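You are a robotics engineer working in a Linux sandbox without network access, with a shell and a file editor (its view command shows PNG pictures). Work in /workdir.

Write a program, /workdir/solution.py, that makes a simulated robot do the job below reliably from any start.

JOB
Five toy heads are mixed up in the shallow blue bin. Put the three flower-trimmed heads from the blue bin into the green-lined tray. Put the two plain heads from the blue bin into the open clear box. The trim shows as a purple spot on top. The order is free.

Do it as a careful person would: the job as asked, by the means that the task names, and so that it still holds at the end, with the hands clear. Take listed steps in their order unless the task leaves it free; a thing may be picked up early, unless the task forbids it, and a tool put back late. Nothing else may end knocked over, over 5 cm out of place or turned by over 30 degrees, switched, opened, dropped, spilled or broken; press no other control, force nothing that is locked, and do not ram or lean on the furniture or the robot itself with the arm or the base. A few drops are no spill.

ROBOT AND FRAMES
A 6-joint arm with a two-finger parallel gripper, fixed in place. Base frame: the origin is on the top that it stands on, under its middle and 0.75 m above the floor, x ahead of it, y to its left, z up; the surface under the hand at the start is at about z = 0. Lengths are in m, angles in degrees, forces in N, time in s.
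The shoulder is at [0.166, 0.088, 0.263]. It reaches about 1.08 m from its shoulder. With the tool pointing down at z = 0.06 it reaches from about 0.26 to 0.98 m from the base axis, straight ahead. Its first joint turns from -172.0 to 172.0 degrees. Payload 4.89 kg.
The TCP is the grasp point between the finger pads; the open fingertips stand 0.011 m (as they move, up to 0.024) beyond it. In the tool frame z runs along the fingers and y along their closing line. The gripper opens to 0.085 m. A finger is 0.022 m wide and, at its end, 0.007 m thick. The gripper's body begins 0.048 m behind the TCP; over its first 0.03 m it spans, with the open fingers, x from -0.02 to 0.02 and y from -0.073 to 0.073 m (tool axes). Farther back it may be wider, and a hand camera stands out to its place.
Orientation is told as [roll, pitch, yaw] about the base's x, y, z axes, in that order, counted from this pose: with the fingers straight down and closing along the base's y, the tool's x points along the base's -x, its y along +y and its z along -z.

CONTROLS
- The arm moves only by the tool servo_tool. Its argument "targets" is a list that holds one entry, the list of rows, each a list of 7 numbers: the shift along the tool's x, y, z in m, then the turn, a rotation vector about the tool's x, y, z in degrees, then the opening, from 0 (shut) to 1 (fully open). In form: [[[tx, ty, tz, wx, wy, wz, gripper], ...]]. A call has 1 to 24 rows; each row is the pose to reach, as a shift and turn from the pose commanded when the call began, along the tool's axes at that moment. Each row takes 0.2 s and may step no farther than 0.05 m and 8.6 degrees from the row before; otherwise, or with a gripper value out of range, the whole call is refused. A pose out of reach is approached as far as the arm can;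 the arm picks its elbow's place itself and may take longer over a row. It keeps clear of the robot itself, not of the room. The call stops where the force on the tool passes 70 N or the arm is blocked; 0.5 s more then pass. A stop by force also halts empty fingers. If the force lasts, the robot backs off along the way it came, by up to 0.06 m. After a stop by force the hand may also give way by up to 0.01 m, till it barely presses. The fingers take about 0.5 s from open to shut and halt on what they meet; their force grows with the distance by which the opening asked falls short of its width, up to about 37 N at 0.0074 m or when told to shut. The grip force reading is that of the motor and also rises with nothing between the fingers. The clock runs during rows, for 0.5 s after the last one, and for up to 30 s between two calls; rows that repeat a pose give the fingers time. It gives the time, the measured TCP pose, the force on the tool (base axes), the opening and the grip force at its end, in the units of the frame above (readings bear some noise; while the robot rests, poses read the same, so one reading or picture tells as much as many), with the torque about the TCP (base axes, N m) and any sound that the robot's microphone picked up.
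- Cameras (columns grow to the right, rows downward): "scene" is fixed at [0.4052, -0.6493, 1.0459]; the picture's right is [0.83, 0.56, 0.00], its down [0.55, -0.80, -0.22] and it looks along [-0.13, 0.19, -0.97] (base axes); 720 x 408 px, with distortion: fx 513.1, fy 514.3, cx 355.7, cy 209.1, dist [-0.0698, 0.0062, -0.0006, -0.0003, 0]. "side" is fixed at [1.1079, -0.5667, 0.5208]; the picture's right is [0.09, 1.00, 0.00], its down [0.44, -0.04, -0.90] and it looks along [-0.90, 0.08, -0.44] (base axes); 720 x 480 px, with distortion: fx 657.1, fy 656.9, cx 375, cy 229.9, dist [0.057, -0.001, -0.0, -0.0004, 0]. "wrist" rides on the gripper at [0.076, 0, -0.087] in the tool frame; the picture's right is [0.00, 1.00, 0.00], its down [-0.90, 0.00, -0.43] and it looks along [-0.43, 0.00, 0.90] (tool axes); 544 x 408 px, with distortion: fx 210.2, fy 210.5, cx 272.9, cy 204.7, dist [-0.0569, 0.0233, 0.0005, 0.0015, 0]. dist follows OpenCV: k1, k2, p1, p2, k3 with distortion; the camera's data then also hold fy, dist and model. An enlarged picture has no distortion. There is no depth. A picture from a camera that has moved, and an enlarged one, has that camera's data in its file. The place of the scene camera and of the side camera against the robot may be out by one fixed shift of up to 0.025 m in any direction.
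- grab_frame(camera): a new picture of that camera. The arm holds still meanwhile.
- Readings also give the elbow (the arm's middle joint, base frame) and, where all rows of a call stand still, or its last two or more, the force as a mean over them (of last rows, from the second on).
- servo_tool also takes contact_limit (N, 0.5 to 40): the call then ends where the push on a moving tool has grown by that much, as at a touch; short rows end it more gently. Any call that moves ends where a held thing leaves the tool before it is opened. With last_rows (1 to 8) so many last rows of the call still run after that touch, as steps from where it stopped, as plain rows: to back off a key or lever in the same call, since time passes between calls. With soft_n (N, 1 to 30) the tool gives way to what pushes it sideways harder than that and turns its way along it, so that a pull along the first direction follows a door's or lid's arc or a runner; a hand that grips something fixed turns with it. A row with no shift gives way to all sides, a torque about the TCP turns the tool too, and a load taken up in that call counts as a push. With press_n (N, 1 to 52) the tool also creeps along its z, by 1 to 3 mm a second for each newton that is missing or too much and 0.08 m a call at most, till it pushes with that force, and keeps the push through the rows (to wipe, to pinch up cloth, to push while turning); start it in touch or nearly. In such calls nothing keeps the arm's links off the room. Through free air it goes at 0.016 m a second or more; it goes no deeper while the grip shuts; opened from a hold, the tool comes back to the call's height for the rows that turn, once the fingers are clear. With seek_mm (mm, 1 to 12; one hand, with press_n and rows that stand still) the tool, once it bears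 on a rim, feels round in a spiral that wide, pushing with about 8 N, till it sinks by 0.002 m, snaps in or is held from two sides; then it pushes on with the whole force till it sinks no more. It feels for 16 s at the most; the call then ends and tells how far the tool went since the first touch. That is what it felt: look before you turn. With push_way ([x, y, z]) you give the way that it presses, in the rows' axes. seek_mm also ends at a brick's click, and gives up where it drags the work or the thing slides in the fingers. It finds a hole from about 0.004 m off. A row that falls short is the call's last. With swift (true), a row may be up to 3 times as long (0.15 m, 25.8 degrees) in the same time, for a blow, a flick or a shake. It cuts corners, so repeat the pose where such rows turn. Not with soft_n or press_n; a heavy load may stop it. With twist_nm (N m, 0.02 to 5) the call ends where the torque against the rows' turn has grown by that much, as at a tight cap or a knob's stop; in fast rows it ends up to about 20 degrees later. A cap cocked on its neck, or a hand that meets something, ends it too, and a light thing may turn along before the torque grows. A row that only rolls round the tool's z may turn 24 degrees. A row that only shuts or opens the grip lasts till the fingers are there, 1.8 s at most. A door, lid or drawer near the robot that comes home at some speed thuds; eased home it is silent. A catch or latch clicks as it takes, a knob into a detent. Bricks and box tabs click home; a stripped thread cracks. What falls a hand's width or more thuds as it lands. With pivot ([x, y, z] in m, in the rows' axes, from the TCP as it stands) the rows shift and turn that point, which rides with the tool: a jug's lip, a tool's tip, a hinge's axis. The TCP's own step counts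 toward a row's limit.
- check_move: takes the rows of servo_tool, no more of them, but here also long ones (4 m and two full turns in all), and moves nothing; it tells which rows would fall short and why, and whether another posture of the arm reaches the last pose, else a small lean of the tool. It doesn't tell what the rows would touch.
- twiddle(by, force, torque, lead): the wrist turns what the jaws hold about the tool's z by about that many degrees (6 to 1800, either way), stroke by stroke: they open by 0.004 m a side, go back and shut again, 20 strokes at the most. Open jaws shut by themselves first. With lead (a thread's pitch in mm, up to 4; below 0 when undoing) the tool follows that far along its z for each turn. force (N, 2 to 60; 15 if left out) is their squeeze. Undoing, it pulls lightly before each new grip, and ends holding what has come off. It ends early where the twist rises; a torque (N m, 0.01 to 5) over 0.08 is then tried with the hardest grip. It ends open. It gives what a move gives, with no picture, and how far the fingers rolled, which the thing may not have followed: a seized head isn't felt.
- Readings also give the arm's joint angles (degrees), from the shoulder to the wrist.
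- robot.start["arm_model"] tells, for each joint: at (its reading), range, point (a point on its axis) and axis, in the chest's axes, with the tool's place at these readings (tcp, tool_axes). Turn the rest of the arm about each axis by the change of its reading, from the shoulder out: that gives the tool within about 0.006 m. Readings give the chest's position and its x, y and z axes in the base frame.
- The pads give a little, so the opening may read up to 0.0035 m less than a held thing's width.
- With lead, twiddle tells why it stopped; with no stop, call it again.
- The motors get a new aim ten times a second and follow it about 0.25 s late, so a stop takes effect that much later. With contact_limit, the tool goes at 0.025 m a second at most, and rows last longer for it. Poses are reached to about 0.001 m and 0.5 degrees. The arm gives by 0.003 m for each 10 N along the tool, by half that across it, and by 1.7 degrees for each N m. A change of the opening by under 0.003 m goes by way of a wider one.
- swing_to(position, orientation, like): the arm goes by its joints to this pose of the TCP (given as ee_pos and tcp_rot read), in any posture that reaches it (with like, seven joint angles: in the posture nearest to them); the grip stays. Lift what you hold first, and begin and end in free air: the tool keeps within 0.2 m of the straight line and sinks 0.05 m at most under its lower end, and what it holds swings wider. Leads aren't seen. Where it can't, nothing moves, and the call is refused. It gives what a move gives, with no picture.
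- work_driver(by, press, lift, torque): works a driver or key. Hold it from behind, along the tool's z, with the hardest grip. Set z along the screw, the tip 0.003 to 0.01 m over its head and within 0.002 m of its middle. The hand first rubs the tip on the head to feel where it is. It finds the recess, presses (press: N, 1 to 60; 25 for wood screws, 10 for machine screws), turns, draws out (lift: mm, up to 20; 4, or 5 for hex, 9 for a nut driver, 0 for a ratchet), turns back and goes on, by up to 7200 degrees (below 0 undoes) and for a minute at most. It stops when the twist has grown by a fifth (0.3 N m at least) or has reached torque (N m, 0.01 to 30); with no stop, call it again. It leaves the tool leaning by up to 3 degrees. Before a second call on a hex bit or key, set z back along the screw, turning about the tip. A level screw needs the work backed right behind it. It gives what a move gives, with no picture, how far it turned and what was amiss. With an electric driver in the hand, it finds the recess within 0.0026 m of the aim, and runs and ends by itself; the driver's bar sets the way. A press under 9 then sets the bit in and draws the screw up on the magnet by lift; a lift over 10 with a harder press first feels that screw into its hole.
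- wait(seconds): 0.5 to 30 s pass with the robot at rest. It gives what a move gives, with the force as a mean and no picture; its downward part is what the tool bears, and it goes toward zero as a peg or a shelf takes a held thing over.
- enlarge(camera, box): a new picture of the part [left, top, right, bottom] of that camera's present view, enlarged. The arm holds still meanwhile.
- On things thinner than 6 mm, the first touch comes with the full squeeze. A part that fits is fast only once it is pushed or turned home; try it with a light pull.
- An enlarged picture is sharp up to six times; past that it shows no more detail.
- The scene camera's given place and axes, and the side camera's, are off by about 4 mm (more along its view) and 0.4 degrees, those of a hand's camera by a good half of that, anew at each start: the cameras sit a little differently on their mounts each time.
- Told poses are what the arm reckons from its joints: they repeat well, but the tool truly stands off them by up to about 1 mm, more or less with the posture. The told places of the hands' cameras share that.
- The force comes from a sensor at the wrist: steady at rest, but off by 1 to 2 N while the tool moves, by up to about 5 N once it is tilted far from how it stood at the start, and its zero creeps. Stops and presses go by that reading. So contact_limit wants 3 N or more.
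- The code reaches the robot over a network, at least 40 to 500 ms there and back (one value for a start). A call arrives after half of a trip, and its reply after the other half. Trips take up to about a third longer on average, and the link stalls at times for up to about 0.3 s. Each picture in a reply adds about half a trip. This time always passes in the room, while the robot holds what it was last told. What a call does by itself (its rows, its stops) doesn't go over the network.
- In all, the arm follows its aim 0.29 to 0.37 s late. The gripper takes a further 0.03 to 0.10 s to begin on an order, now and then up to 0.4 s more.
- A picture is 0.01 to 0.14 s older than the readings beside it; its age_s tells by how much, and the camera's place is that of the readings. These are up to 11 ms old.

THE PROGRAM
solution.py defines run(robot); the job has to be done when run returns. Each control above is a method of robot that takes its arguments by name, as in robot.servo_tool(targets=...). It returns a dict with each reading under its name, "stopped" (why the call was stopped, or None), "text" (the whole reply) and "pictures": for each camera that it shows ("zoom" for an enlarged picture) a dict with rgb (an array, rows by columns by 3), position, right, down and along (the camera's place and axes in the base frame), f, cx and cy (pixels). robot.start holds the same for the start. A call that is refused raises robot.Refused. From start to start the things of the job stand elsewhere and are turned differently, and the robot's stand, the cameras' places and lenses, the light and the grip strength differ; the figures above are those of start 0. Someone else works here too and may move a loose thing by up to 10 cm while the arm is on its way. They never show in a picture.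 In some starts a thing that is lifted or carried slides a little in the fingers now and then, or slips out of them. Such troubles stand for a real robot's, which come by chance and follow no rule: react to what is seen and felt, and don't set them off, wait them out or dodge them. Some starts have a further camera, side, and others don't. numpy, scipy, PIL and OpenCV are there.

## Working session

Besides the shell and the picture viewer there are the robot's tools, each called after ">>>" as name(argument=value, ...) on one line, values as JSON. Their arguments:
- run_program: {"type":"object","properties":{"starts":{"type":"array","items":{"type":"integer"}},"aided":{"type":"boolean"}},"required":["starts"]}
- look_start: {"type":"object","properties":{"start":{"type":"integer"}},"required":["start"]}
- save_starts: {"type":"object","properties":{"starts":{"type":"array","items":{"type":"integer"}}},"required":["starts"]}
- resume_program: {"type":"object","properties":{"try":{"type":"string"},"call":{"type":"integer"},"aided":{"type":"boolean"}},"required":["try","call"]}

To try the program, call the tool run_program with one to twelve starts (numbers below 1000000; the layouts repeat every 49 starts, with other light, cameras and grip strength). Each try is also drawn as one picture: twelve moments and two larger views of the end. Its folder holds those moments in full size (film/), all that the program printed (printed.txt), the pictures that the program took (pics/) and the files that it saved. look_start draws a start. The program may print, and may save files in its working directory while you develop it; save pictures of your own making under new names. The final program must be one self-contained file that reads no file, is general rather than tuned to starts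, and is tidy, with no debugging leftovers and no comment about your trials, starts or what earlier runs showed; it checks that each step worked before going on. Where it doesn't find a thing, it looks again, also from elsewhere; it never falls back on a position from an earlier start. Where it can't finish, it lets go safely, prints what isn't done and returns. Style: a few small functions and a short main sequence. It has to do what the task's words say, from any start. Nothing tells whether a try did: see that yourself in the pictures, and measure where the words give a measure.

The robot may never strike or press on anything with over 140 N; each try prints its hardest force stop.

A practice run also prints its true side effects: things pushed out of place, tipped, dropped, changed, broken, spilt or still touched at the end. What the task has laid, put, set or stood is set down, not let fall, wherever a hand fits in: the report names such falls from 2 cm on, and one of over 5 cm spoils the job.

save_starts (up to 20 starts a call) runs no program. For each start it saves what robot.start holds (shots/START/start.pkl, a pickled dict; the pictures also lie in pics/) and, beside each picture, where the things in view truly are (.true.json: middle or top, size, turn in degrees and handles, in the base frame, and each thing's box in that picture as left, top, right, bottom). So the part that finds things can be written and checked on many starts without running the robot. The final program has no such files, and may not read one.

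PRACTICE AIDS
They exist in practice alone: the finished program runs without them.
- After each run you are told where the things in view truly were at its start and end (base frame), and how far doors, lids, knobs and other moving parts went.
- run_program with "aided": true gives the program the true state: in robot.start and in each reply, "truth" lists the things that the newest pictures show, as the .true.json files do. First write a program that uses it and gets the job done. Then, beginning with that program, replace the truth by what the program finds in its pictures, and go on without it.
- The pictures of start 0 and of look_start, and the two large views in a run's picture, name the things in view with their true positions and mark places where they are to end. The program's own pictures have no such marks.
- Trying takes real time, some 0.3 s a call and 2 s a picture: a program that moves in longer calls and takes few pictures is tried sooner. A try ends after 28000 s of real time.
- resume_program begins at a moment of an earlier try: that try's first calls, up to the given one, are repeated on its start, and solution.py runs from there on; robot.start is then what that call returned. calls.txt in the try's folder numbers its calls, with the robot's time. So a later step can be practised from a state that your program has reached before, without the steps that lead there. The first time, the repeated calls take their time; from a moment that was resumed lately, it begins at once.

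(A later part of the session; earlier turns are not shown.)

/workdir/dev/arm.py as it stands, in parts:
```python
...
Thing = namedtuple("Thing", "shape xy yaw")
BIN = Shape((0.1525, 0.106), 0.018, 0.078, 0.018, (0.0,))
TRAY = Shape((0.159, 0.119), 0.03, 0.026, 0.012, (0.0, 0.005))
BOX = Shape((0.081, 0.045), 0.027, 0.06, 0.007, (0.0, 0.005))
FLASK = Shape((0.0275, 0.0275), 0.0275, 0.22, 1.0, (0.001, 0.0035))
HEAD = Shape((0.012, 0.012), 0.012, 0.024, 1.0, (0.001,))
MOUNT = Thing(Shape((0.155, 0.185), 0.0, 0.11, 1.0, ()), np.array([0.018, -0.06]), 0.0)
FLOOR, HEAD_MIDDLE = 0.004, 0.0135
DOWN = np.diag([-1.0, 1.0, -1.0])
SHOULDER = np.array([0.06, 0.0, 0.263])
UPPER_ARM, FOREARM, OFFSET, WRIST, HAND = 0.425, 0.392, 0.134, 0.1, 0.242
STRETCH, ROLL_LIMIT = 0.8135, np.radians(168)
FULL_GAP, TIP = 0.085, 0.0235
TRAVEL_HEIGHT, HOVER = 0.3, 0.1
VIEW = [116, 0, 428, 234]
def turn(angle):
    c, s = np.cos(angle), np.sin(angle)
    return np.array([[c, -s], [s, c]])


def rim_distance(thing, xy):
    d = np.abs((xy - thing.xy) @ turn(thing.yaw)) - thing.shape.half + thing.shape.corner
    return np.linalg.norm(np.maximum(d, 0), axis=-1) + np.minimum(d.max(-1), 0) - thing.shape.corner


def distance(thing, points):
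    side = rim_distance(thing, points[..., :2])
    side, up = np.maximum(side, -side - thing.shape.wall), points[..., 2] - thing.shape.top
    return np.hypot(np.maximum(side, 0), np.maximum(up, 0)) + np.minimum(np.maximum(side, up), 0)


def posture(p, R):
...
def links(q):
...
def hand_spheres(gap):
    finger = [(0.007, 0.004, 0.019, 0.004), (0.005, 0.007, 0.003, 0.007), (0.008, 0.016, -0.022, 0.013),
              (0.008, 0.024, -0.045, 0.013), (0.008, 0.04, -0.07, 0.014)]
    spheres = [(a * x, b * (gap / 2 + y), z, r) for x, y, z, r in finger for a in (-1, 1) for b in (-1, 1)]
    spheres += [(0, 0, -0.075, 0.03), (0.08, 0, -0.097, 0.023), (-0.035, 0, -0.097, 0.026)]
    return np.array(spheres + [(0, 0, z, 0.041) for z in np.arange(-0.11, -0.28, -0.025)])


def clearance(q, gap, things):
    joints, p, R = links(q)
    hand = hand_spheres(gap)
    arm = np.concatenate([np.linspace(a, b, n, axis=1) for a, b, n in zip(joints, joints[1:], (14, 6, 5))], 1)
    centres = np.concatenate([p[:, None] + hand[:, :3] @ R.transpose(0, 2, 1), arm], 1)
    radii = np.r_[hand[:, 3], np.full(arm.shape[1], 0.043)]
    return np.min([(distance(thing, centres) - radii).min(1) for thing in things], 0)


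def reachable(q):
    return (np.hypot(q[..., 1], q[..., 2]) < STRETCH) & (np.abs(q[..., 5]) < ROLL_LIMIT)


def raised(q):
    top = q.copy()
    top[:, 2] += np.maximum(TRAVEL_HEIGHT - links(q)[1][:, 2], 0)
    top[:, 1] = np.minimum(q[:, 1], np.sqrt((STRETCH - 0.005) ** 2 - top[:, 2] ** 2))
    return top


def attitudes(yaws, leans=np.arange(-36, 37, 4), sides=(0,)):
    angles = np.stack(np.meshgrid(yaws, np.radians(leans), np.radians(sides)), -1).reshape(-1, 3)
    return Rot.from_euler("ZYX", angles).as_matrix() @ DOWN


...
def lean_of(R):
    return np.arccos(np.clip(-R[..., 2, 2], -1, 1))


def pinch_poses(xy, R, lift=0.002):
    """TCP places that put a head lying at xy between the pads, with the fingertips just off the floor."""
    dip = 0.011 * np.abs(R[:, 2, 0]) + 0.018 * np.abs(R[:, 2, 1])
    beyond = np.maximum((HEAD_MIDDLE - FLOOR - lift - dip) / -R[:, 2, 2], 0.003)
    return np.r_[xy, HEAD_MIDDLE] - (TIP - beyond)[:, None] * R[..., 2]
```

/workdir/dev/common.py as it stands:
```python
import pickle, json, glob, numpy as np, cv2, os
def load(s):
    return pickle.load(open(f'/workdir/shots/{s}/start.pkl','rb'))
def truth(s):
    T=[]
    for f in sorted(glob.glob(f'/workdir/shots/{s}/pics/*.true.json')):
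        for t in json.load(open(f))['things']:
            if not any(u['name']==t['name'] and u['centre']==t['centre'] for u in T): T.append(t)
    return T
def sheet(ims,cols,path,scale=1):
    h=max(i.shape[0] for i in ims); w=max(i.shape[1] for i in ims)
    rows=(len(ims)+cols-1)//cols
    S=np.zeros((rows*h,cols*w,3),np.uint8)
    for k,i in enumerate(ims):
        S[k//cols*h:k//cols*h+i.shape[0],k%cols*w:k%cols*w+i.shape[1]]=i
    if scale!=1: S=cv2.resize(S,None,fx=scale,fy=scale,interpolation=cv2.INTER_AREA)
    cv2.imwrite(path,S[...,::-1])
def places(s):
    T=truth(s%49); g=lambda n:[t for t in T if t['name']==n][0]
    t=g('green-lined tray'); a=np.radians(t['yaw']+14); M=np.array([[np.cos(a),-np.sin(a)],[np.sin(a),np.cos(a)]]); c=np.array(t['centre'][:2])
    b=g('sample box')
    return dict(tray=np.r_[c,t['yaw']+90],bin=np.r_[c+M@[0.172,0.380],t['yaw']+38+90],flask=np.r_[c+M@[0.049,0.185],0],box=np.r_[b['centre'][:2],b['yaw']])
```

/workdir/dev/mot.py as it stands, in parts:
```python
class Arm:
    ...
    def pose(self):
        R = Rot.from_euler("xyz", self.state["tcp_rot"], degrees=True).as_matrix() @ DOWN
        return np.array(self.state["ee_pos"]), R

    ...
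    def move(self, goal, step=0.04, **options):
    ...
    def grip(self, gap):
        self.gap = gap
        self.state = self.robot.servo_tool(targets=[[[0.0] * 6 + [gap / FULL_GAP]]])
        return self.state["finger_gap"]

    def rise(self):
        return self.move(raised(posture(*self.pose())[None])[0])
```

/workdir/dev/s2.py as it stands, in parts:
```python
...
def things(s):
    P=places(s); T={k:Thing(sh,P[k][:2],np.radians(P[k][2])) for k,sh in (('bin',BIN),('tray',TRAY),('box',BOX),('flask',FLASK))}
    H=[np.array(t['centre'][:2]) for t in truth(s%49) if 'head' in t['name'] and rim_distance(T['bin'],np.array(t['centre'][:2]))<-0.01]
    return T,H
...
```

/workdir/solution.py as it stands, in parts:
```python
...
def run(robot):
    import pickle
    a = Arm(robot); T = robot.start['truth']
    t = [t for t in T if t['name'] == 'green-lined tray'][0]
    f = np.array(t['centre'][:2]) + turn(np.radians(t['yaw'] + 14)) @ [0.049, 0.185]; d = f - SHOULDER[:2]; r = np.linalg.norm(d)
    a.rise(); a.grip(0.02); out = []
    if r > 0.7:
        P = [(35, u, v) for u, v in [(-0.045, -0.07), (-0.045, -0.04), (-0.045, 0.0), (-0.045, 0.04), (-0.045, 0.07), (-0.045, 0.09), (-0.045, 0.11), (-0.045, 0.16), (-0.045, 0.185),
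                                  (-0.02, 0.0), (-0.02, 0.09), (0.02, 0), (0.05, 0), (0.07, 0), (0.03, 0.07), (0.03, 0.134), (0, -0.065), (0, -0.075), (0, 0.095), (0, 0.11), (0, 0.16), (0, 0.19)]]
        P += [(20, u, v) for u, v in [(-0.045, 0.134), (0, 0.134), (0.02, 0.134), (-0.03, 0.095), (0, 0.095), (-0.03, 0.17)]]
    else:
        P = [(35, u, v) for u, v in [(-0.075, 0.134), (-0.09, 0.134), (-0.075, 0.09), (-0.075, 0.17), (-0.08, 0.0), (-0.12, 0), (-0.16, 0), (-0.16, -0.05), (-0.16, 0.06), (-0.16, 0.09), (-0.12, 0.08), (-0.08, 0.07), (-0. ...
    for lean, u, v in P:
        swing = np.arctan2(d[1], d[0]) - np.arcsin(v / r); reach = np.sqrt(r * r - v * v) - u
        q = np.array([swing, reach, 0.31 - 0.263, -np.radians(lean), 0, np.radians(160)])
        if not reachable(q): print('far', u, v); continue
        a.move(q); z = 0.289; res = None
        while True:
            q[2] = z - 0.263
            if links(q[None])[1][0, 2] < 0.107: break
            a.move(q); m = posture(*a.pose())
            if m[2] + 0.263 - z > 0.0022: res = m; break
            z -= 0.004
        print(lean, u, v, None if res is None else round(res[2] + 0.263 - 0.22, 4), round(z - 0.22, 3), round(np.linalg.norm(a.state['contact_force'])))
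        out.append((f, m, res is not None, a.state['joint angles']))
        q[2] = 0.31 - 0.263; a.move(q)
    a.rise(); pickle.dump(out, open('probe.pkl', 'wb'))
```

>>> run_program(starts=[33,4], aided=true)

```text
start 33: the program ran to its end; ended at 266 s after 211 calls; force stops 0; side effects: none; picture: runs/008_start33/film.png
truly, at the start (base frame, m): flower-trimmed head middle [0.932, -0.293, 0.016], turned -46.0 degrees; green-lined tray middle [0.586, -0.413, 0.013], turned -59.0 degrees; flower-trimmed head middle [1.033, -0.203, 0.015], turned -46.0 degrees; flower-trimmed head middle [1.003, -0.278, 0.016], turned -45.0 degrees; plain toy head middle [0.974, -0.352, 0.013], turned -45.0 degrees; sample box middle [0.827, 0.046, 0.03], turned 64.0 degrees; plain toy head middle [0.962, -0.218, 0.014], turned -45.0 degrees; bench scale middle [0.633, 0.124, 0.009], turned 135.0 degrees; desk fan vanes middle [0.433, 0.33, 0.265], turned to 0.0 degrees (shut 0.0, open 180.0); bench scale tare button middle [0.655, 0.224, 0.019], slid to -0.0 (shut 0.0, open 0.002); bear cub figure middle [0.449, -0.095, 0.04], turned 80.0 degrees; bear cub figure middle [0.429, -0.075, 0.042], turned 73.0 degrees; bear cub figure middle [0.457, -0.109, 0.033], turned -72.0 degrees; tyre bag middle [0.739, -0.164, 0.025]; flask lid middle [0.751, -0.316, 0.197], turned -45.0 degrees; bear cub figure middle [0.5, -0.164, 0.036], turned 175.0 degrees
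truly, at the end (base frame, m): flower-trimmed head middle [0.932, -0.293, 0.016], turned -46.0 degrees; green-lined tray middle [0.586, -0.413, 0.013], turned -59.0 degrees; flower-trimmed head middle [1.033, -0.203, 0.015], turned -46.0 degrees; flower-trimmed head middle [1.003, -0.278, 0.016], turned -45.0 degrees; plain toy head middle [0.974, -0.352, 0.013], turned -45.0 degrees; sample box middle [0.827, 0.046, 0.03], turned 64.0 degrees; plain toy head middle [0.962, -0.218, 0.014], turned -45.0 degrees; flask lid middle [0.751, -0.317, 0.197], turned -46.0 degrees; plain toy head middle [0.886, -0.477, 0.047], turned -102.0 degrees; plain toy head middle [0.907, -0.478, 0.044], turned -89.0 degrees; plain toy head middle [0.869, -0.488, 0.043], turned -112.0 degrees; plain toy head middle [0.891, -0.506, 0.042], turned 155.0 degrees; plain toy head middle [0.862, -0.514, 0.046], turned 127.0 degrees; plain toy head middle [0.905, -0.538, 0.048], turned -125.0 degrees; plain toy head middle [0.935, -0.527, 0.047], turned -33.0 degrees; plain toy head middle [0.841, -0.478, 0.041], turned -100.0 degrees
truly, parts that move: desk fan vanes turns from 0 (shut) to 180 (open) degrees: 0 at the start, 0 to 0 on the way, 0 at the end; bench scale tare button slides from 0 (shut) to 2 (open) mm: -0 at the start, -0 to -0 on the way, -0 at the end
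35 -0.045 -0.07 0.0316 0.029 2
35 -0.045 -0.04 0.0518 0.049 2
35 -0.045 0.0 0.0569 0.053 1
35 -0.045 0.04 0.0527 0.049 2
35 -0.045 0.07 0.0347 0.029 2
35 -0.045 0.09 0.0516 0.049 2
35 -0.045 0.11 0.0567 0.053 2
35 -0.045 0.16 0.0555 0.053 2
35 -0.045 0.185 0.0419 0.037 2
35 -0.02 0.0 0.062 0.057 2
35 -0.02 0.09 0.0536 0.049 2
35 0.02 0 0.0636 0.061 2
35 0.05 0 0.0623 0.057 2
35 0.07 0 0.0532 0.049 2
35 0.03 0.07 0.0486 0.045 1
35 0.03 0.134 0.0457 0.041 1
35 0 -0.065 None 0.025 1
35 0 -0.075 None 0.025 2
35 0 0.095 0.0516 0.049 2
35 0 0.11 0.0571 0.053 2
35 0 0.16 0.0565 0.053 2
35 0 0.19 None 0.025 1
20 -0.045 0.134 None 0.069 1
20 0 0.134 None 0.069 1
20 0.02 0.134 None 0.069 0
20 -0.03 0.095 None 0.069 1
20 0 0.095 None 0.069 1
20 -0.03 0.17 None 0.069 1

start 4: the program ran to its end; ended at 197 s after 162 calls; force stops 0; side effects: none; picture: runs/008_start4/film.png
truly, at the start (base frame, m): flower-trimmed head middle [0.516, -0.398, 0.016], turned -1.0 degrees; green-lined tray middle [0.356, -0.728, 0.013], turned -14.0 degrees; flower-trimmed head middle [0.524, -0.264, 0.015], turned -1.0 degrees; flower-trimmed head middle [0.556, -0.337, 0.016], turned 0.0 degrees; plain toy head middle [0.587, -0.411, 0.013], turned 0.0 degrees; sample box middle [0.239, -0.291, 0.03], turned 138.0 degrees; plain toy head middle [0.485, -0.324, 0.014], turned 0.0 degrees; flask lid middle [0.405, -0.543, 0.197], turned 0.0 degrees; vacuum flask middle [0.405, -0.543, 0.1], turned 0.0 degrees; bear cub figure middle [0.144, -0.64, 0.048], turned 48.0 degrees; flower-trimmed head middle [0.295, -0.588, 0.015], turned -118.0 degrees; flower-trimmed head middle [0.313, -0.582, 0.016], turned -37.0 degrees; bear cub figure middle [0.119, -0.612, 0.036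], turned -140.0 degrees; bear cub figure middle [0.154, -0.629, 0.026], turned 42.0 degrees; bear cub figure middle [0.147, -0.651, 0.035], turned 137.0 degrees; tyre bag middle [0.288, -0.443, 0.025]
truly, at the end (base frame, m): green-lined tray middle [0.356, -0.728, 0.013], turned -14.0 degrees; flower-trimmed head middle [0.524, -0.264, 0.015], turned -1.0 degrees; flower-trimmed head middle [0.556, -0.337, 0.016], turned 0.0 degrees; sample box middle [0.239, -0.291, 0.03], turned 138.0 degrees; plain toy head middle [0.485, -0.324, 0.014], turned 0.0 degrees; plain toy head middle [0.603, -0.658, 0.047], turned -155.0 degrees; plain toy head middle [0.628, -0.658, 0.042], turned -87.0 degrees; plain toy head middle [0.609, -0.624, 0.044], turned -148.0 degrees; plain toy head middle [0.672, -0.673, 0.043], turned -160.0 degrees; plain toy head middle [0.657, -0.659, 0.042], turned 177.0 degrees; plain toy head middle [0.7, -0.648, 0.049], turned 139.0 degrees; plain toy head middle [0.623, -0.604, 0.046], turned 172.0 degrees; plain toy head middle [0.575, -0.63, 0.046], turned -48.0 degrees; plain toy head middle [0.67, -0.591, 0.048], turned -80.0 degrees; plain toy head middle [0.682, -0.652, 0.041], turned 133.0 degrees; plain toy head middle [0.635, -0.62, 0.038], turned 123.0 degrees
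35 -0.075 0.134 0.0596 0.057 1
35 -0.09 0.134 None 0.025 0
35 -0.075 0.09 None 0.025 1
35 -0.075 0.17 None 0.025 1
35 -0.08 0.0 0.0368 0.033 1
35 -0.12 0 None 0.025 1
35 -0.16 0 None 0.025 1
35 -0.16 -0.05 None 0.025 1
35 -0.16 0.06 None 0.025 1
35 -0.16 0.09 None 0.025 1
35 -0.12 0.08 None 0.025 2
35 -0.08 0.07 None 0.025 2
35 -0.04 0 0.0602 0.057 1
35 0 0 0.0646 0.061 1
```

```bash
cd /workdir/dev; cat > fit.py <<'E'
from arm import *
import pickle
from scipy.optimize import least_squares
D=pickle.load(open('/workdir/runs/008_start33/probe.pkl','rb'))+pickle.load(open('/workdir/runs/008_start4/probe.pkl','rb'))
def parts(x,f,q):
    J,p,R=links(q[None]); el,w1,w2,w3=[j[0] for j in J]; left=(w2-w1)/OFFSET; fw=(w1-el)/FOREARM; e=(w3-w2)/WRIST; up=np.cross(fw,left)
    fl=Thing(FLASK,f,0)
    A=np.linspace(el,w1+x[1]*fw,200)+x[2]*left+x[7]*up
    B=np.linspace(w2+x[4]*e,w3,60)+x[5]*left
    C=np.linspace(w1,w2,60)
    return np.array([distance(fl,A).min()-x[0],distance(fl,B).min()-x[3],distance(fl,C).min()-x[6]])
def res(x):
    r=[]
    for f,q,hit,_ in D:
        d=parts(x,f,q).min(); r.append(d if hit else min(d,0))
    return np.array(r)*1000
s=least_squares(res,[0.06,0.02,0.0,0.042,-0.03,0,0.04,0],diff_step=1e-2,x_scale=0.01,loss='soft_l1')
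print(s.x.round(4))
for (f,q,hit,_) in D: print(hit,(parts(s.x,f,q)*1000).round(1))
E
python fit.py
```

```text
[ 0.0543  0.0129  0.0057  0.039  -0.0307 -0.0028  0.0393 -0.0041]
True [  6.9 137.7  25.7]
True [  2.2 109.7  22.1]
True [ 0.6 73.8 20.1]
True [-0.1 34.9 16. ]
True [-0.7  1.4 -0.2]
True [23.8 -0.3 14.9]
True [43.8  0.2 20.2]
True [86.5 -0.2 21.8]
True [ 1.061e+02 -1.000e-01  1.920e+01]
True [ 0.3 73.2 22.7]
True [21.7  0.1 14.3]
True [ 0.3 82.2 24.3]
True [-0.2 90.4 26.8]
True [ 0.  91.8 28.4]
True [ 1.9 22.2  9.4]
True [54.1 -0.   6.5]
False [ -6.9 131.    7.4]
False [  2.2 140.6  15.4]
True [21.7 -1.3 12.3]
True [37.1  0.7 17.8]
True [82.2  1.4 17.2]
False [105.7   0.6   3. ]
False [105.7   0.6   3. ]
False [105.7   0.6   3. ]
False [105.7   0.6   3. ]
False [105.7   0.6   3. ]
False [105.7   0.6   3. ]
False [105.7   0.6   3. ]
True [76.6  9.6 38. ]
False [64.8 -0.2 29.3]
False [25.8 -0.3 16.1]
False [93.9 -3.2 21.3]
True [-0.2 77.4 25.1]
False [ 4.9 95.8 58.1]
False [ -3.1 122.   95.6]
False [ 10.3 160.9 103.8]
False [ 9.7 85.3 94.6]
False [30.3 74.4 95.7]
False [27.3 41.5 56.4]
False [14.2 16.7 21. ]
True [-0.2 73.4 22.2]
True [-0.9 77.8 25.3]
```

```bash
cd /workdir/dev; python - <<'E'
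import re
s=open('arm.py').read()
a=s.index('def clearance('); b=s.index('def reachable(')
s=s[:a]+'''def clearance(q, gap, things):
    (elbow, wrist, knee, centre), p, R = links(q)
    hand = hand_spheres(gap)
    centres, radii = [p[:, None] + hand[:, :3] @ R.transpose(0, 2, 1)], [hand[:, 3]]
    for a, b, start, end, count, radius in ((elbow, wrist, 0.0, 1.04, 14, 0.064), (wrist, knee, 0.3, 1.0, 4, 0.043),
                                            (knee, centre, -0.37, 1.0, 6, 0.046)):
        centres.append(a[:, None] + np.linspace(start, end, count)[:, None] * (b - a)[:, None])
        radii.append(np.full(count, radius))
    centres, radii = np.concatenate(centres, 1), np.concatenate(radii)
    return np.min([(distance(thing, centres) - radii).min(1) for thing in things], 0)


'''+s[b:]
open('arm.py','w').write(s)
E
cat > s4.py <<'E'
from s2 import *
import arm
for s,shift,sd in((1,0,0),(1,0.025,0),(1,0.05,0),(1,0.05,0.04),(1,0.0,0.04),(1,-0.03,0)):
    T,H=things(s); b=T['bin']; n=turn(b.yaw)@[0,1]; d=n*shift+sd*turn(b.yaw)@[1,0]; b=b._replace(xy=b.xy+d,shape=BIN._replace(wall=0.014)); H=[h+d for h in H]
    print(s,shift,sd)
    for i,h in enumerate(H):
        R=attitudes(np.radians(np.arange(0,360,10)),leans=np.arange(-56,57,4),sides=(-12,-6,0,6,12)); p=pinch_poses(h,R)
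        q=posture(p,R); ok=reachable(q); R,p,q=R[ok],p[ok],q[ok]
        obs=[[T['flask']],[b],[Thing(HEAD,g,0) for j,g in enumerate(H) if j!=i]]
        rooms=np.array([clearance(q,0.036,ob) for ob in obs])
        room=np.minimum(rooms[0],rooms[1]+0.003)
        cost=np.degrees(lean_of(R))/10+np.maximum(0.008-room,0)**2*3e5+np.abs(R[:,2,1])*5
        for k in cost.argsort()[:1]:
            print('  ',h.round(3),'rooms',rooms[:,k].round(3),'lean %.0f side %.0f across %.2f span %.4f'%(np.degrees(lean_of(R[k])),np.degrees(R[k,2,1]),abs(R[k,:2,1]@n),np.hypot(q[k,1],q[k,2])),np.degrees(q[k,3:]).round())
E
python s4.py
```

```text
1 0 0
   [ 0.932 -0.293] rooms [0.011 0.005 0.023] lean 12 side 0 across 1.00 span 0.8105 [  2.  12. 101.]
   [ 1.033 -0.203] rooms [0.019 0.005 0.018] lean 23 side -11 across 0.80 span 0.8100 [-20. -12. 121.]
   [ 1.003 -0.278] rooms [0.009 0.025 0.017] lean 36 side 0 across 0.75 span 0.8022 [-24. -28. 133.]
   [ 0.974 -0.352] rooms [-0.007  0.003  0.019] lean 13 side -6 across 0.64 span 0.8134 [-12.   5.  49.]
   [ 0.962 -0.218] rooms [0.01  0.009 0.026] lean 13 side -6 across 0.64 span 0.8028 [ -5. -12. -42.]
1 0.025 0
   [ 0.909 -0.284] rooms [0.008 0.012 0.027] lean 8 side 0 across 0.86 span 0.8034 [  5.   6. 129.]
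   [ 1.01  -0.194] rooms [0.023 0.005 0.024] lean 17 side 6 across 0.84 span 0.8120 [-13. -11. -61.]
   [ 0.98  -0.269] rooms [0.011 0.024 0.02 ] lean 32 side 0 across 0.86 span 0.8008 [-16. -28. 121.]
   [ 0.951 -0.343] rooms [ 0.001 -0.001  0.025] lean 8 side 0 across 0.36 span 0.8118 [  -7.    4. -150.]
   [ 0.939 -0.209] rooms [0.008 0.007 0.026] lean 8 side 0 across 0.99 span 0.8044 [ 1. -8. 80.]
1 0.05 0
   [ 0.885 -0.275] rooms [0.007 0.021 0.024] lean 8 side 0 across 0.63 span 0.7882 [  7.   4. 149.]
   [ 0.986 -0.185] rooms [0.01  0.014 0.026] lean 7 side 6 across 0.99 span 0.8114 [ -6.  -4. -91.]
   [ 0.956 -0.26 ] rooms [0.01  0.015 0.019] lean 28 side 0 across 0.93 span 0.7987 [ -9. -27. 109.]
   [ 0.927 -0.334] rooms [0.009 0.008 0.025] lean 4 side 0 across 0.78 span 0.8084 [  -2.    3. -120.]
   [ 0.915 -0.2  ] rooms [0.008 0.016 0.026] lean 8 side 0 across 0.78 span 0.7957 [   5.   -6. -130.]
1 0.05 0.04
   [ 0.9   -0.238] rooms [0.008 0.006 0.025] lean 16 side 0 across 0.75 span 0.8092 [ 12.  11. 139.]
   [ 1.001 -0.148] rooms [0.011 0.011 0.03 ] lean 8 side 0 across 0.52 span 0.8090 [-7.  4. 28.]
   [ 0.971 -0.223] rooms [0.008 0.018 0.028] lean 16 side 0 across 0.86 span 0.8020 [ -8. -14. 119.]
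   [ 0.942 -0.297] rooms [0.008 0.008 0.031] lean 12 side 0 across 0.99 span 0.8113 [ 0. 12. 90.]
   [ 0.93  -0.163] rooms [0.018 0.013 0.025] lean 4 side 0 across 0.78 span 0.7887 [   3.   -3. -132.]
1 0.0 0.04
   [ 0.946 -0.256] rooms [0.006 0.004 0.018] lean 21 side -6 across 0.95 span 0.8063 [  3.  21. -98.]
   [ 1.047 -0.166] rooms [0.015 0.008 0.013] lean 20 side -11 across 0.57 span 0.8111 [-20.  -2. 139.]
   [ 1.017 -0.241] rooms [0.009 0.033 0.02 ] lean 28 side 0 across 0.63 span 0.8043 [-21. -19. 141.]
   [ 0.988 -0.315] rooms [0.009 0.02  0.01 ] lean 44 side 0 across 0.86 span 0.8116 [-24. -38. 125.]
   [ 0.976 -0.181] rooms [0.009 0.012 0.026] lean 4 side 0 across 0.63 span 0.8126 [ -3.  -3. -41.]
1 -0.03 0
   [ 0.96  -0.304] rooms [0.002 0.01  0.028] lean 13 side 6 across 0.53 span 0.8074 [-5. 12. 40.]
   [ 1.061 -0.214] rooms [ 0.007 -0.001  0.009] lean 30 side -11 across 0.54 span 0.8095 [-29.  -9. 143.]
   [ 1.031 -0.289] rooms [0.008 0.012 0.012] lean 44 side -0 across 0.63 span 0.8065 [-35. -28. 146.]
   [ 1.002 -0.363] rooms [-0.017 -0.02   0.026] lean 41 side -9 across 0.88 span 0.8134 [-17.  38.  78.]
   [ 0.99  -0.229] rooms [0.007 0.004 0.032] lean 21 side 6 across 0.51 span 0.7984 [-14. -16. 148.]
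```

```bash
cd /workdir/dev; python - <<'E'
s=open('arm.py').read()
s=s.replace('''    side, up = np.maximum(side, -side - thing.shape.wall), points[..., 2] - thing.shape.top
''','''    up = points[..., 2] - thing.shape.top
    side = np.maximum(side, -side - thing.shape.wall * (0.6 - 0.4 * np.minimum(up, 0) / thing.shape.top))
''').replace("0.026, 0.012, (0.0","0.026, 0.018, (0.0").replace("0.06, 0.007, (","0.06, 0.009, (")
s=s[:s.index('def raised(')]+'''def lifted(q, height):
    """The same postures with the TCP at least this high, drawn in as far as the arm's length needs."""
    q = np.array(q, ndmin=2)
    q[:, 2] += np.maximum(height - links(q)[1][:, 2], 0)
    q[:, 1] = np.minimum(q[:, 1], np.sqrt(STRETCH ** 2 - q[:, 2] ** 2))
    return q


def attitudes(yaws, leans, sides=(0,)):
    angles = np.stack(np.meshgrid(yaws, np.radians(leans), np.radians(sides)), -1).reshape(-1, 3)
    return Rot.from_euler("ZYX", angles).as_matrix() @ DOWN


def lean_of(R):
    return np.arccos(np.clip(-R[..., 2, 2], -1, 1))


def pinch_points(R):
    """Where, in the tool frame, a head lying on a floor sits between the pads when the tips just miss that floor."""
    across = -0.009 * R[:, 2, 0]
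    dip = (0.011 - np.abs(across)) * np.abs(R[:, 2, 0]) + 0.018 * np.abs(R[:, 2, 1])
    overlap = (HEAD_MIDDLE - FLOOR - 0.0015 - dip) / -R[:, 2, 2]
    return np.stack([across, 0 * across, TIP - overlap], -1)


def best_posture(p, R, gap, things, cost=0.0):
    q = posture(p, R)
    fits = np.flatnonzero(reachable(q))
    if not len(fits):
        return None, -1.0
    q, cost = q[fits], (cost + 6 * lean_of(R) + 5 * np.abs(R[:, 2, 1]))[fits]
    hover = lifted(q, HOVER_HEIGHT)
    path = [*np.linspace(q, hover, 4), *np.linspace(hover, lifted(q, TRAVEL_HEIGHT), 3)[1:]]
    room = np.min([clearance(step, gap, things) for step in path], 0)
    best = np.argmin(cost + (np.maximum(0.013 - room, 0) / 0.004) ** 2)
    return q[best], room[best]


def view_posture(xy, height, roll=0.0):
    bearing = np.arctan2(*(xy - SHOULDER[:2])[::-1])
    leans = np.radians(np.arange(0, 61, 3))
    R = Rot.from_euler("ZYZ", [(bearing, -lean, roll) for lean in leans]).as_matrix() @ DOWN
    sight, eye = R @ [-0.1, 0, 1], R @ [0.076, 0, -0.087]
    q = posture(np.r_[xy, 0] - eye + sight * ((height + eye[:, 2]) / sight[:, 2])[:, None], R)
    return lifted(q[np.argmax(np.hypot(q[:, 1], q[:, 2]) < STRETCH - 0.005)], height)[0]
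'''
s=s.replace("TRAVEL_HEIGHT, HOVER = 0.3, 0.1","SURVEY_HEIGHT, TRAVEL_HEIGHT, HOVER_HEIGHT = 0.42, 0.3, 0.13")
open('arm.py','w').write(s)
s=open('mot.py').read()
s=s[:s.index('    def rise(')]+'''    def posture(self):
        return posture(*self.pose())

    def rise(self, height=TRAVEL_HEIGHT):
        for level in (HOVER_HEIGHT, height):
            if self.pose()[0][2] < level - 0.01:
                self.move(lifted(self.posture(), level)[0])

    def look(self, xy, height=TRAVEL_HEIGHT, roll=0.0):
        self.rise(height)
        self.move(view_posture(xy, height, roll))
        self.reply = self.robot.enlarge(camera="wrist", box=VIEW)
        return self.reply["pictures"]["zoom"]
'''
open('mot.py','w').write(s)
E
cat > s5.py <<'E'
from s2 import *
for s,shift in((1,0),(1,0.04),(1,0.045),(45,0.045),(0,0),(21,0)):
    T,H=things(s); b=T['bin']; n=turn(b.yaw)@[0,1]; d=n*shift; b=b._replace(xy=b.xy+d); H=[h+d for h in H]
    print(s,shift)
    for i,h in enumerate(H):
        t=time.time()
        R=attitudes(np.radians(np.arange(0,360,8)),np.arange(-39,40,3),(-5,0,5)); p=np.r_[h,HEAD_MIDDLE]-np.einsum('nij,nj->ni',R,pinch_points(R))
        obs=[[T['flask']],[b],[Thing(HEAD,g,0) for j,g in enumerate(H) if j!=i]]
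        q,room=best_posture(p,R,0.038,sum(obs,[]),0.5*np.abs(R[:,:2,1]@n)); _,p,R=links(q[None])
        print('  ',h.round(3),'room %.3f'%room,[float(clearance(q[None],0.038,ob).round(3)[0]) for ob in obs],'lean %.0f side %.0f across %.2f span %.4f'%(np.degrees(lean_of(R[0])),np.degrees(R[0,2,1]),abs(R[0,:2,1]@n),np.hypot(q[1],q[2])),np.degrees(q[3:]).round(),pinch_points(R).round(4),'%.1fs'%(time.time()-t))
for xy in([0.976,-0.266],[0.5,-0.3],[0.15,-0.29]):
    for h in(.3,.42):
        for roll in(0,-1.6,1.5):
            q=view_posture(np.array(xy),h,roll); print(xy,h,roll,links(q[None])[1].round(3),np.degrees(q[3:]).round())
E
python s5.py
```

```text
1 0
   [ 0.932 -0.293] room 0.009 [0.012, 0.009, 0.019] lean 13 side 5 across 0.94 span 0.8121 [ 3. 13. 79.] [[0.0019 0.     0.0188]] 0.3s
   [ 1.033 -0.203] room 0.002 [0.002, 0.003, 0.017] lean 22 side -5 across 0.49 span 0.8085 [-20.  -7. 148.] [[-0.0032 -0.      0.0195]] 0.1s
   [ 1.003 -0.278] room 0.014 [0.014, 0.017, 0.02] lean 39 side 0 across 0.78 span 0.8066 [-25. -31. -48.] [[0.0057 0.     0.0175]] 0.1s
   [ 0.974 -0.352] room -0.012 [-0.012, 0.0, 0.024] lean 15 side 0 across 0.22 span 0.8097 [-14.   6.  22.] [[0.0023 0.     0.0175]] 0.1s
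   [ 0.962 -0.218] room 0.009 [0.009, 0.01, 0.023] lean 13 side -5 across 0.79 span 0.8121 [ -3. -13. -54.] [[0.0019 0.     0.0188]] 0.3s
1 0.04
   [ 0.895 -0.279] room 0.014 [0.014, 0.023, 0.023] lean 12 side 0 across 0.68 span 0.8091 [ 10.   7. -34.] [[-0.0019 -0.      0.0173]] 0.5s
   [ 0.996 -0.189] room 0.011 [0.011, 0.018, 0.022] lean 10 side -5 across 0.88 span 0.8129 [ -8.  -6. 115.] [[-0.0014 -0.      0.0185]] 0.2s
   [ 0.966 -0.264] room 0.012 [0.012, 0.013, 0.02] lean 30 side -0 across 0.95 span 0.8125 [ -8. -29. 107.] [[-0.0045 -0.      0.018 ]] 0.2s
   [ 0.937 -0.338] room 0.008 [0.008, 0.015, 0.034] lean 6 side -5 across 0.94 span 0.8129 [ -3.   5. 118.] [[0.0005 0.     0.0176]] 0.2s
   [ 0.925 -0.204] room 0.011 [0.011, 0.015, 0.026] lean 9 side -0 across 0.84 span 0.8050 [   5.   -7. -125.] [[0.0014 0.     0.0169]] 0.4s
1 0.045
   [ 0.89  -0.277] room 0.013 [0.013, 0.027, 0.022] lean 12 side 0 across 0.57 span 0.8090 [ 11.   5. -27.] [[-0.0019 -0.      0.0173]] 0.5s
   [ 0.991 -0.187] room 0.014 [0.014, 0.015, 0.023] lean 10 side 5 across 0.91 span 0.8101 [ -8.  -7. -69.] [[0.0014 0.     0.0185]] 0.2s
   [ 0.961 -0.262] room 0.012 [0.012, 0.013, 0.02] lean 30 side -0 across 0.95 span 0.8076 [ -8. -29. 107.] [[-0.0045 -0.      0.018 ]] 0.2s
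   [ 0.932 -0.336] room 0.009 [0.009, 0.01, 0.041] lean 6 side 5 across 0.86 span 0.8124 [ -2.   6. -49.] [[-0.0005 -0.      0.0176]] 0.2s
   [ 0.92  -0.202] room 0.014 [0.014, 0.018, 0.025] lean 12 side 0 across 0.80 span 0.8121 [ 8. -9. 51.] [[-0.0019 -0.      0.0173]] 0.4s
45 0.045
   [0.825 0.434] room 0.011 [0.011, 0.023, 0.023] lean 9 side 0 across 0.64 span 0.7982 [  7.   5. -35.] [[-0.0014 -0.      0.0169]] 0.4s
   [0.833 0.568] room 0.012 [0.016, 0.012, 0.023] lean 16 side -5 across 0.85 span 0.8112 [-11. -12. 114.] [[-0.0023 -0.      0.0191]] 0.2s
   [0.865 0.495] room 0.011 [0.011, 0.015, 0.019] lean 33 side -0 across 0.93 span 0.8129 [ -9. -32. 107.] [[-0.0049 -0.      0.0179]] 0.2s
   [0.896 0.421] room 0.005 [0.005, 0.01, 0.041] lean 6 side -5 across 0.87 span 0.8122 [ -2.   5. 127.] [[0.0005 0.     0.0176]] 0.2s
   [0.794 0.508] room 0.011 [0.011, 0.012, 0.027] lean 12 side 0 across 0.95 span 0.8091 [  5. -11.  66.] [[-0.0019 -0.      0.0173]] 0.4s
0 0
   [ 0.466 -0.398] room 0.025 [0.068, 0.025, 0.03] lean 0 side 0 across 0.00 span 0.4526 [ 0.  0. 82.] [[-0.     -0.      0.0155]] 0.6s
   [ 0.474 -0.264] room 0.012 [0.175, 0.012, 0.036] lean 0 side 0 across 0.69 span 0.3725 [  0.   0. -64.] [[-0.     -0.      0.0155]] 0.6s
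   [ 0.506 -0.337] room 0.030 [0.106, 0.031, 0.03] lean 0 side 0 across 0.00 span 0.4428 [ 0.  0. 75.] [[-0.     -0.      0.0155]] 0.6s
   [ 0.537 -0.411] room 0.012 [0.041, 0.012, 0.024] lean 0 side 0 across 0.79 span 0.5153 [  0.   0. -51.] [[-0.     -0.      0.0155]] 0.6s
   [ 0.435 -0.324] room 0.025 [0.136, 0.025, 0.03] lean 0 side 0 across 0.00 span 0.3772 [ 0.  0. 81.] [[-0.     -0.      0.0155]] 0.6s
21 0
   [ 0.466 -0.348] room 0.025 [0.067, 0.025, 0.03] lean 0 side 0 across 0.00 span 0.4177 [ 0.  0. 79.] [[-0.     -0.      0.0155]] 0.6s
   [ 0.474 -0.214] room 0.012 [0.163, 0.012, 0.023] lean 0 side 0 across 0.69 span 0.3465 [   0.    0. -156.] [[-0.     -0.      0.0155]] 0.6s
   [ 0.506 -0.287] room 0.030 [0.097, 0.031, 0.03] lean 0 side 0 across 0.00 span 0.4132 [ 0.  0. 71.] [[-0.     -0.      0.0155]] 0.6s
   [ 0.537 -0.361] room 0.012 [0.034, 0.012, 0.024] lean 0 side 0 across 0.79 span 0.4831 [  0.   0. -54.] [[-0.     -0.      0.0155]] 0.6s
   [ 0.435 -0.274] room 0.025 [0.136, 0.025, 0.03] lean 0 side 0 across 0.00 span 0.3448 [ 0.  0. 77.] [[-0.     -0.      0.0155]] 0.6s
[0.976, -0.266] 0.3 0 [[ 0.936 -0.254  0.3  ]] [-15.   2.   9.]
[0.976, -0.266] 0.3 -1.6 [[ 0.919 -0.288  0.3  ]] [ -9.   2. -80.]
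[0.976, -0.266] 0.3 1.5 [[ 0.943 -0.218  0.3  ]] [-9.  1. 92.]
[0.976, -0.266] 0.42 0 [[ 0.892 -0.242  0.42 ]] [-15.   2.   9.]
[0.976, -0.266] 0.42 -1.6 [[ 0.883 -0.264  0.42 ]] [-12.   2. -81.]
[0.976, -0.266] 0.42 1.5 [[ 0.899 -0.218  0.42 ]] [-12.   2.  94.]
[0.5, -0.3] 0.3 0 [[ 0.531 -0.321  0.3  ]] [ 0.  0. 14.]
[0.5, -0.3] 0.3 -1.6 [[ 0.478 -0.33   0.3  ]] [  0.   0. -73.]
[0.5, -0.3] 0.3 1.5 [[ 0.523 -0.271  0.3  ]] [ 0.  0. 96.]
[0.5, -0.3] 0.42 0 [[ 0.521 -0.314  0.42 ]] [ 0.  0. 14.]
[0.5, -0.3] 0.42 -1.6 [[ 0.485 -0.32   0.42 ]] [  0.   0. -74.]
[0.5, -0.3] 0.42 1.5 [[ 0.516 -0.28   0.42 ]] [ 0.  0. 98.]
[0.15, -0.29] 0.3 0 [[ 0.161 -0.326  0.3  ]] [ 0.  0. 23.]
[0.15, -0.29] 0.3 -1.6 [[ 0.114 -0.3    0.3  ]] [  0.   0. -59.]
[0.15, -0.29] 0.3 1.5 [[ 0.186 -0.281  0.3  ]] [  0.   0. 105.]
[0.15, -0.29] 0.42 0 [[ 0.157 -0.314  0.42 ]] [ 0.  0. 24.]
[0.15, -0.29] 0.42 -1.6 [[ 0.126 -0.297  0.42 ]] [  0.   0. -61.]
[0.15, -0.29] 0.42 1.5 [[ 0.175 -0.284  0.42 ]] [  0.   0. 107.]
```

```bash
cd /workdir/dev; cat > x3.py <<'E'


def survey_points(centre, reach):
    points = []
    for k, radius in enumerate(np.arange(0.33, 1.0, 0.2)):
        bearings = np.arange(-2.0, 2.0, 0.24 / radius)[::1 if k % 2 else -1]
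        points += [SHOULDER[:2] + turn(bearing) @ [radius, 0] for bearing in bearings]
    return [xy for xy in points if np.linalg.norm(xy - centre) < reach]


def run(robot):
    import pickle
    a = Arm(robot); K = {}; log = []
    def note(T):
        for t in T:
            if t['name'] in ('green-lined tray', 'sample box', 'shallow bin', 'vacuum flask'):
                if t['name'] in K and np.linalg.norm(np.subtract(K[t['name']]['centre'], t['centre'])) > 0.004: print('MOVED', t['name'], K[t['name']]['centre'], t['centre'], a.state['time_s'])
                K[t['name']] = t
    def look(tag, *x, **k):
        pic = a.look(*x, **k); note(a.reply['truth']); log.append((tag, pic, a.reply['truth'])); return a.reply['truth']
    def show(tag, q):
        s = a.state; e = (a.pose()[0] - links(q[None])[1][0]) * 1000
        if np.abs(e).max() > 1.6 or s['stopped'] or np.abs(s['contact_force']).max() > 2.5: print('  ', tag, e.round(1), s['contact_force'], s['finger_gap'], (s['stopped'] or '')[:60], s['time_s'])
    note(robot.start['truth'])
    t = K['green-lined tray']; M = turn(np.radians(t['yaw'] + 14)); c = np.array(t['centre'][:2])
    b = Thing(BIN, c + M @ [0.172, 0.380], np.radians(t['yaw'] + 128)); flask = Thing(FLASK, c + M @ [0.049, 0.185], 0)
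    def thing(shape, name, extra): return Thing(shape, np.array(K[name]['centre'][:2]), np.radians(K[name]['yaw'] + extra))
    for xy in survey_points(b.xy, 0.47): look('survey', xy, SURVEY_HEIGHT)
    look('binL', b.xy, roll=-1.7); look('binR', b.xy, roll=np.pi - 1.7)
    n = turn(b.yaw) @ [0, 1]
    def shift(d):
        R = attitudes([b.yaw, b.yaw + np.pi], [0]); p = np.tile(np.r_[b.xy + n * 0.1, 0.08], (2, 1))
        q, room = best_posture(p, R, 0.04, [flask]); a.rise(); a.move(lifted(q, TRAVEL_HEIGHT)[0]); a.grip(0.04); a.move(lifted(q, HOVER_HEIGHT)[0]); a.move(q, contact_limit=5); a.grip(0.008)
        p, R = a.pose(); a.move(posture(p + np.r_[n * d, 0], R), contact_limit=15); a.grip(0.04); a.rise()
        return b._replace(xy=b.xy + n * d)
    far = np.linalg.norm(b.xy) > 0.9
    if far: b = shift(0.043)
    spots = [[-0.11, -0.085], [-0.05, -0.087], [-0.11, 0.085]]; bspots = [[-0.02, 0], [0.02, 0]]
    for attempt in range(8):
        Z = look('bin', b.xy)
        H = [(np.array(t['centre'][:2]), t['name']) for t in Z if 'head' in t['name'] and rim_distance(b, np.array(t['centre'][:2])) < -0.01]
        if not H: break
        h, name = H.pop(0)
        R = attitudes(np.radians(np.arange(0, 360, 8)), np.arange(-39, 40, 3), (-5, 0, 5)); p = np.r_[h, HEAD_MIDDLE] - np.einsum('nij,nj->ni', R, pinch_points(R))
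        q, room = best_posture(p, R, 0.038, [flask, b] + [Thing(HEAD, g, 0) for g, _ in H], 0.5 * np.abs(R[:, :2, 1] @ n))
        held = pinch_points(links(q[None])[2])[0]; R0 = links(q[None])[2][0]
        a.gap = 0.038; a.move(lifted(q, TRAVEL_HEIGHT)[0]); a.move(lifted(q, HOVER_HEIGHT)[0]); a.move(lifted(q, 0.06)[0]); a.move(q, contact_limit=5); show('down', q)
        g = a.grip(0); show('shut', q); a.rise()
        print(name[:5], h, 'room %.3f lean %.0f gap %.4f %.4f' % (room, np.degrees(lean_of(R0)), g, a.state['finger_gap']), a.state['stopped'] or '')
        if a.state['finger_gap'] < 0.01: a.grip(0.038); continue
        args = (TRAY, 'green-lined tray', 90) if 'flower' in name else (BOX, 'sample box', 0)
        look('tray' if 'flower' in name else 'box', thing(*args).xy); dest = thing(*args)
        if a.state['finger_gap'] < 0.01: print('LOST', a.state['text'][:300]); a.grip(0.038); continue
        S = spots if 'flower' in name else bspots; spot = dest.xy + turn(dest.yaw) @ S[-1]
        R = attitudes([dest.yaw + np.pi / 2, dest.yaw - np.pi / 2], np.arange(-12, 13, 4)); p = np.r_[spot, HEAD_MIDDLE] - R @ held
        q, room = best_posture(p, R, 0.03, [flask, dest, MOUNT])
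        a.move(lifted(q, TRAVEL_HEIGHT)[0]); a.move(lifted(q, HOVER_HEIGHT)[0])
        r = robot.enlarge(camera='wrist', box=VIEW); note(r['truth']); log.append(('hover', r['pictures']['zoom'], r['truth']))
        if a.state['finger_gap'] < 0.01: print('LOST2', a.state['text'][:300]); a.grip(0.038); continue
        S.pop()
        a.move(lifted(q, 0.09)[0]); a.move(q, contact_limit=4)
        if dest.shape is BOX: show('set room %.3f' % room, q)
        a.grip(0.03); a.rise()
    look('tray_end', thing(TRAY, 'green-lined tray', 90).xy); look('box_end', thing(BOX, 'sample box', 0).xy)
    if far: b = shift(-0.043)
    pickle.dump(log, open('log.pkl', 'wb'))
E
cat arm.py mot.py x3.py > ../solution.py
```

```text
(no output)
```

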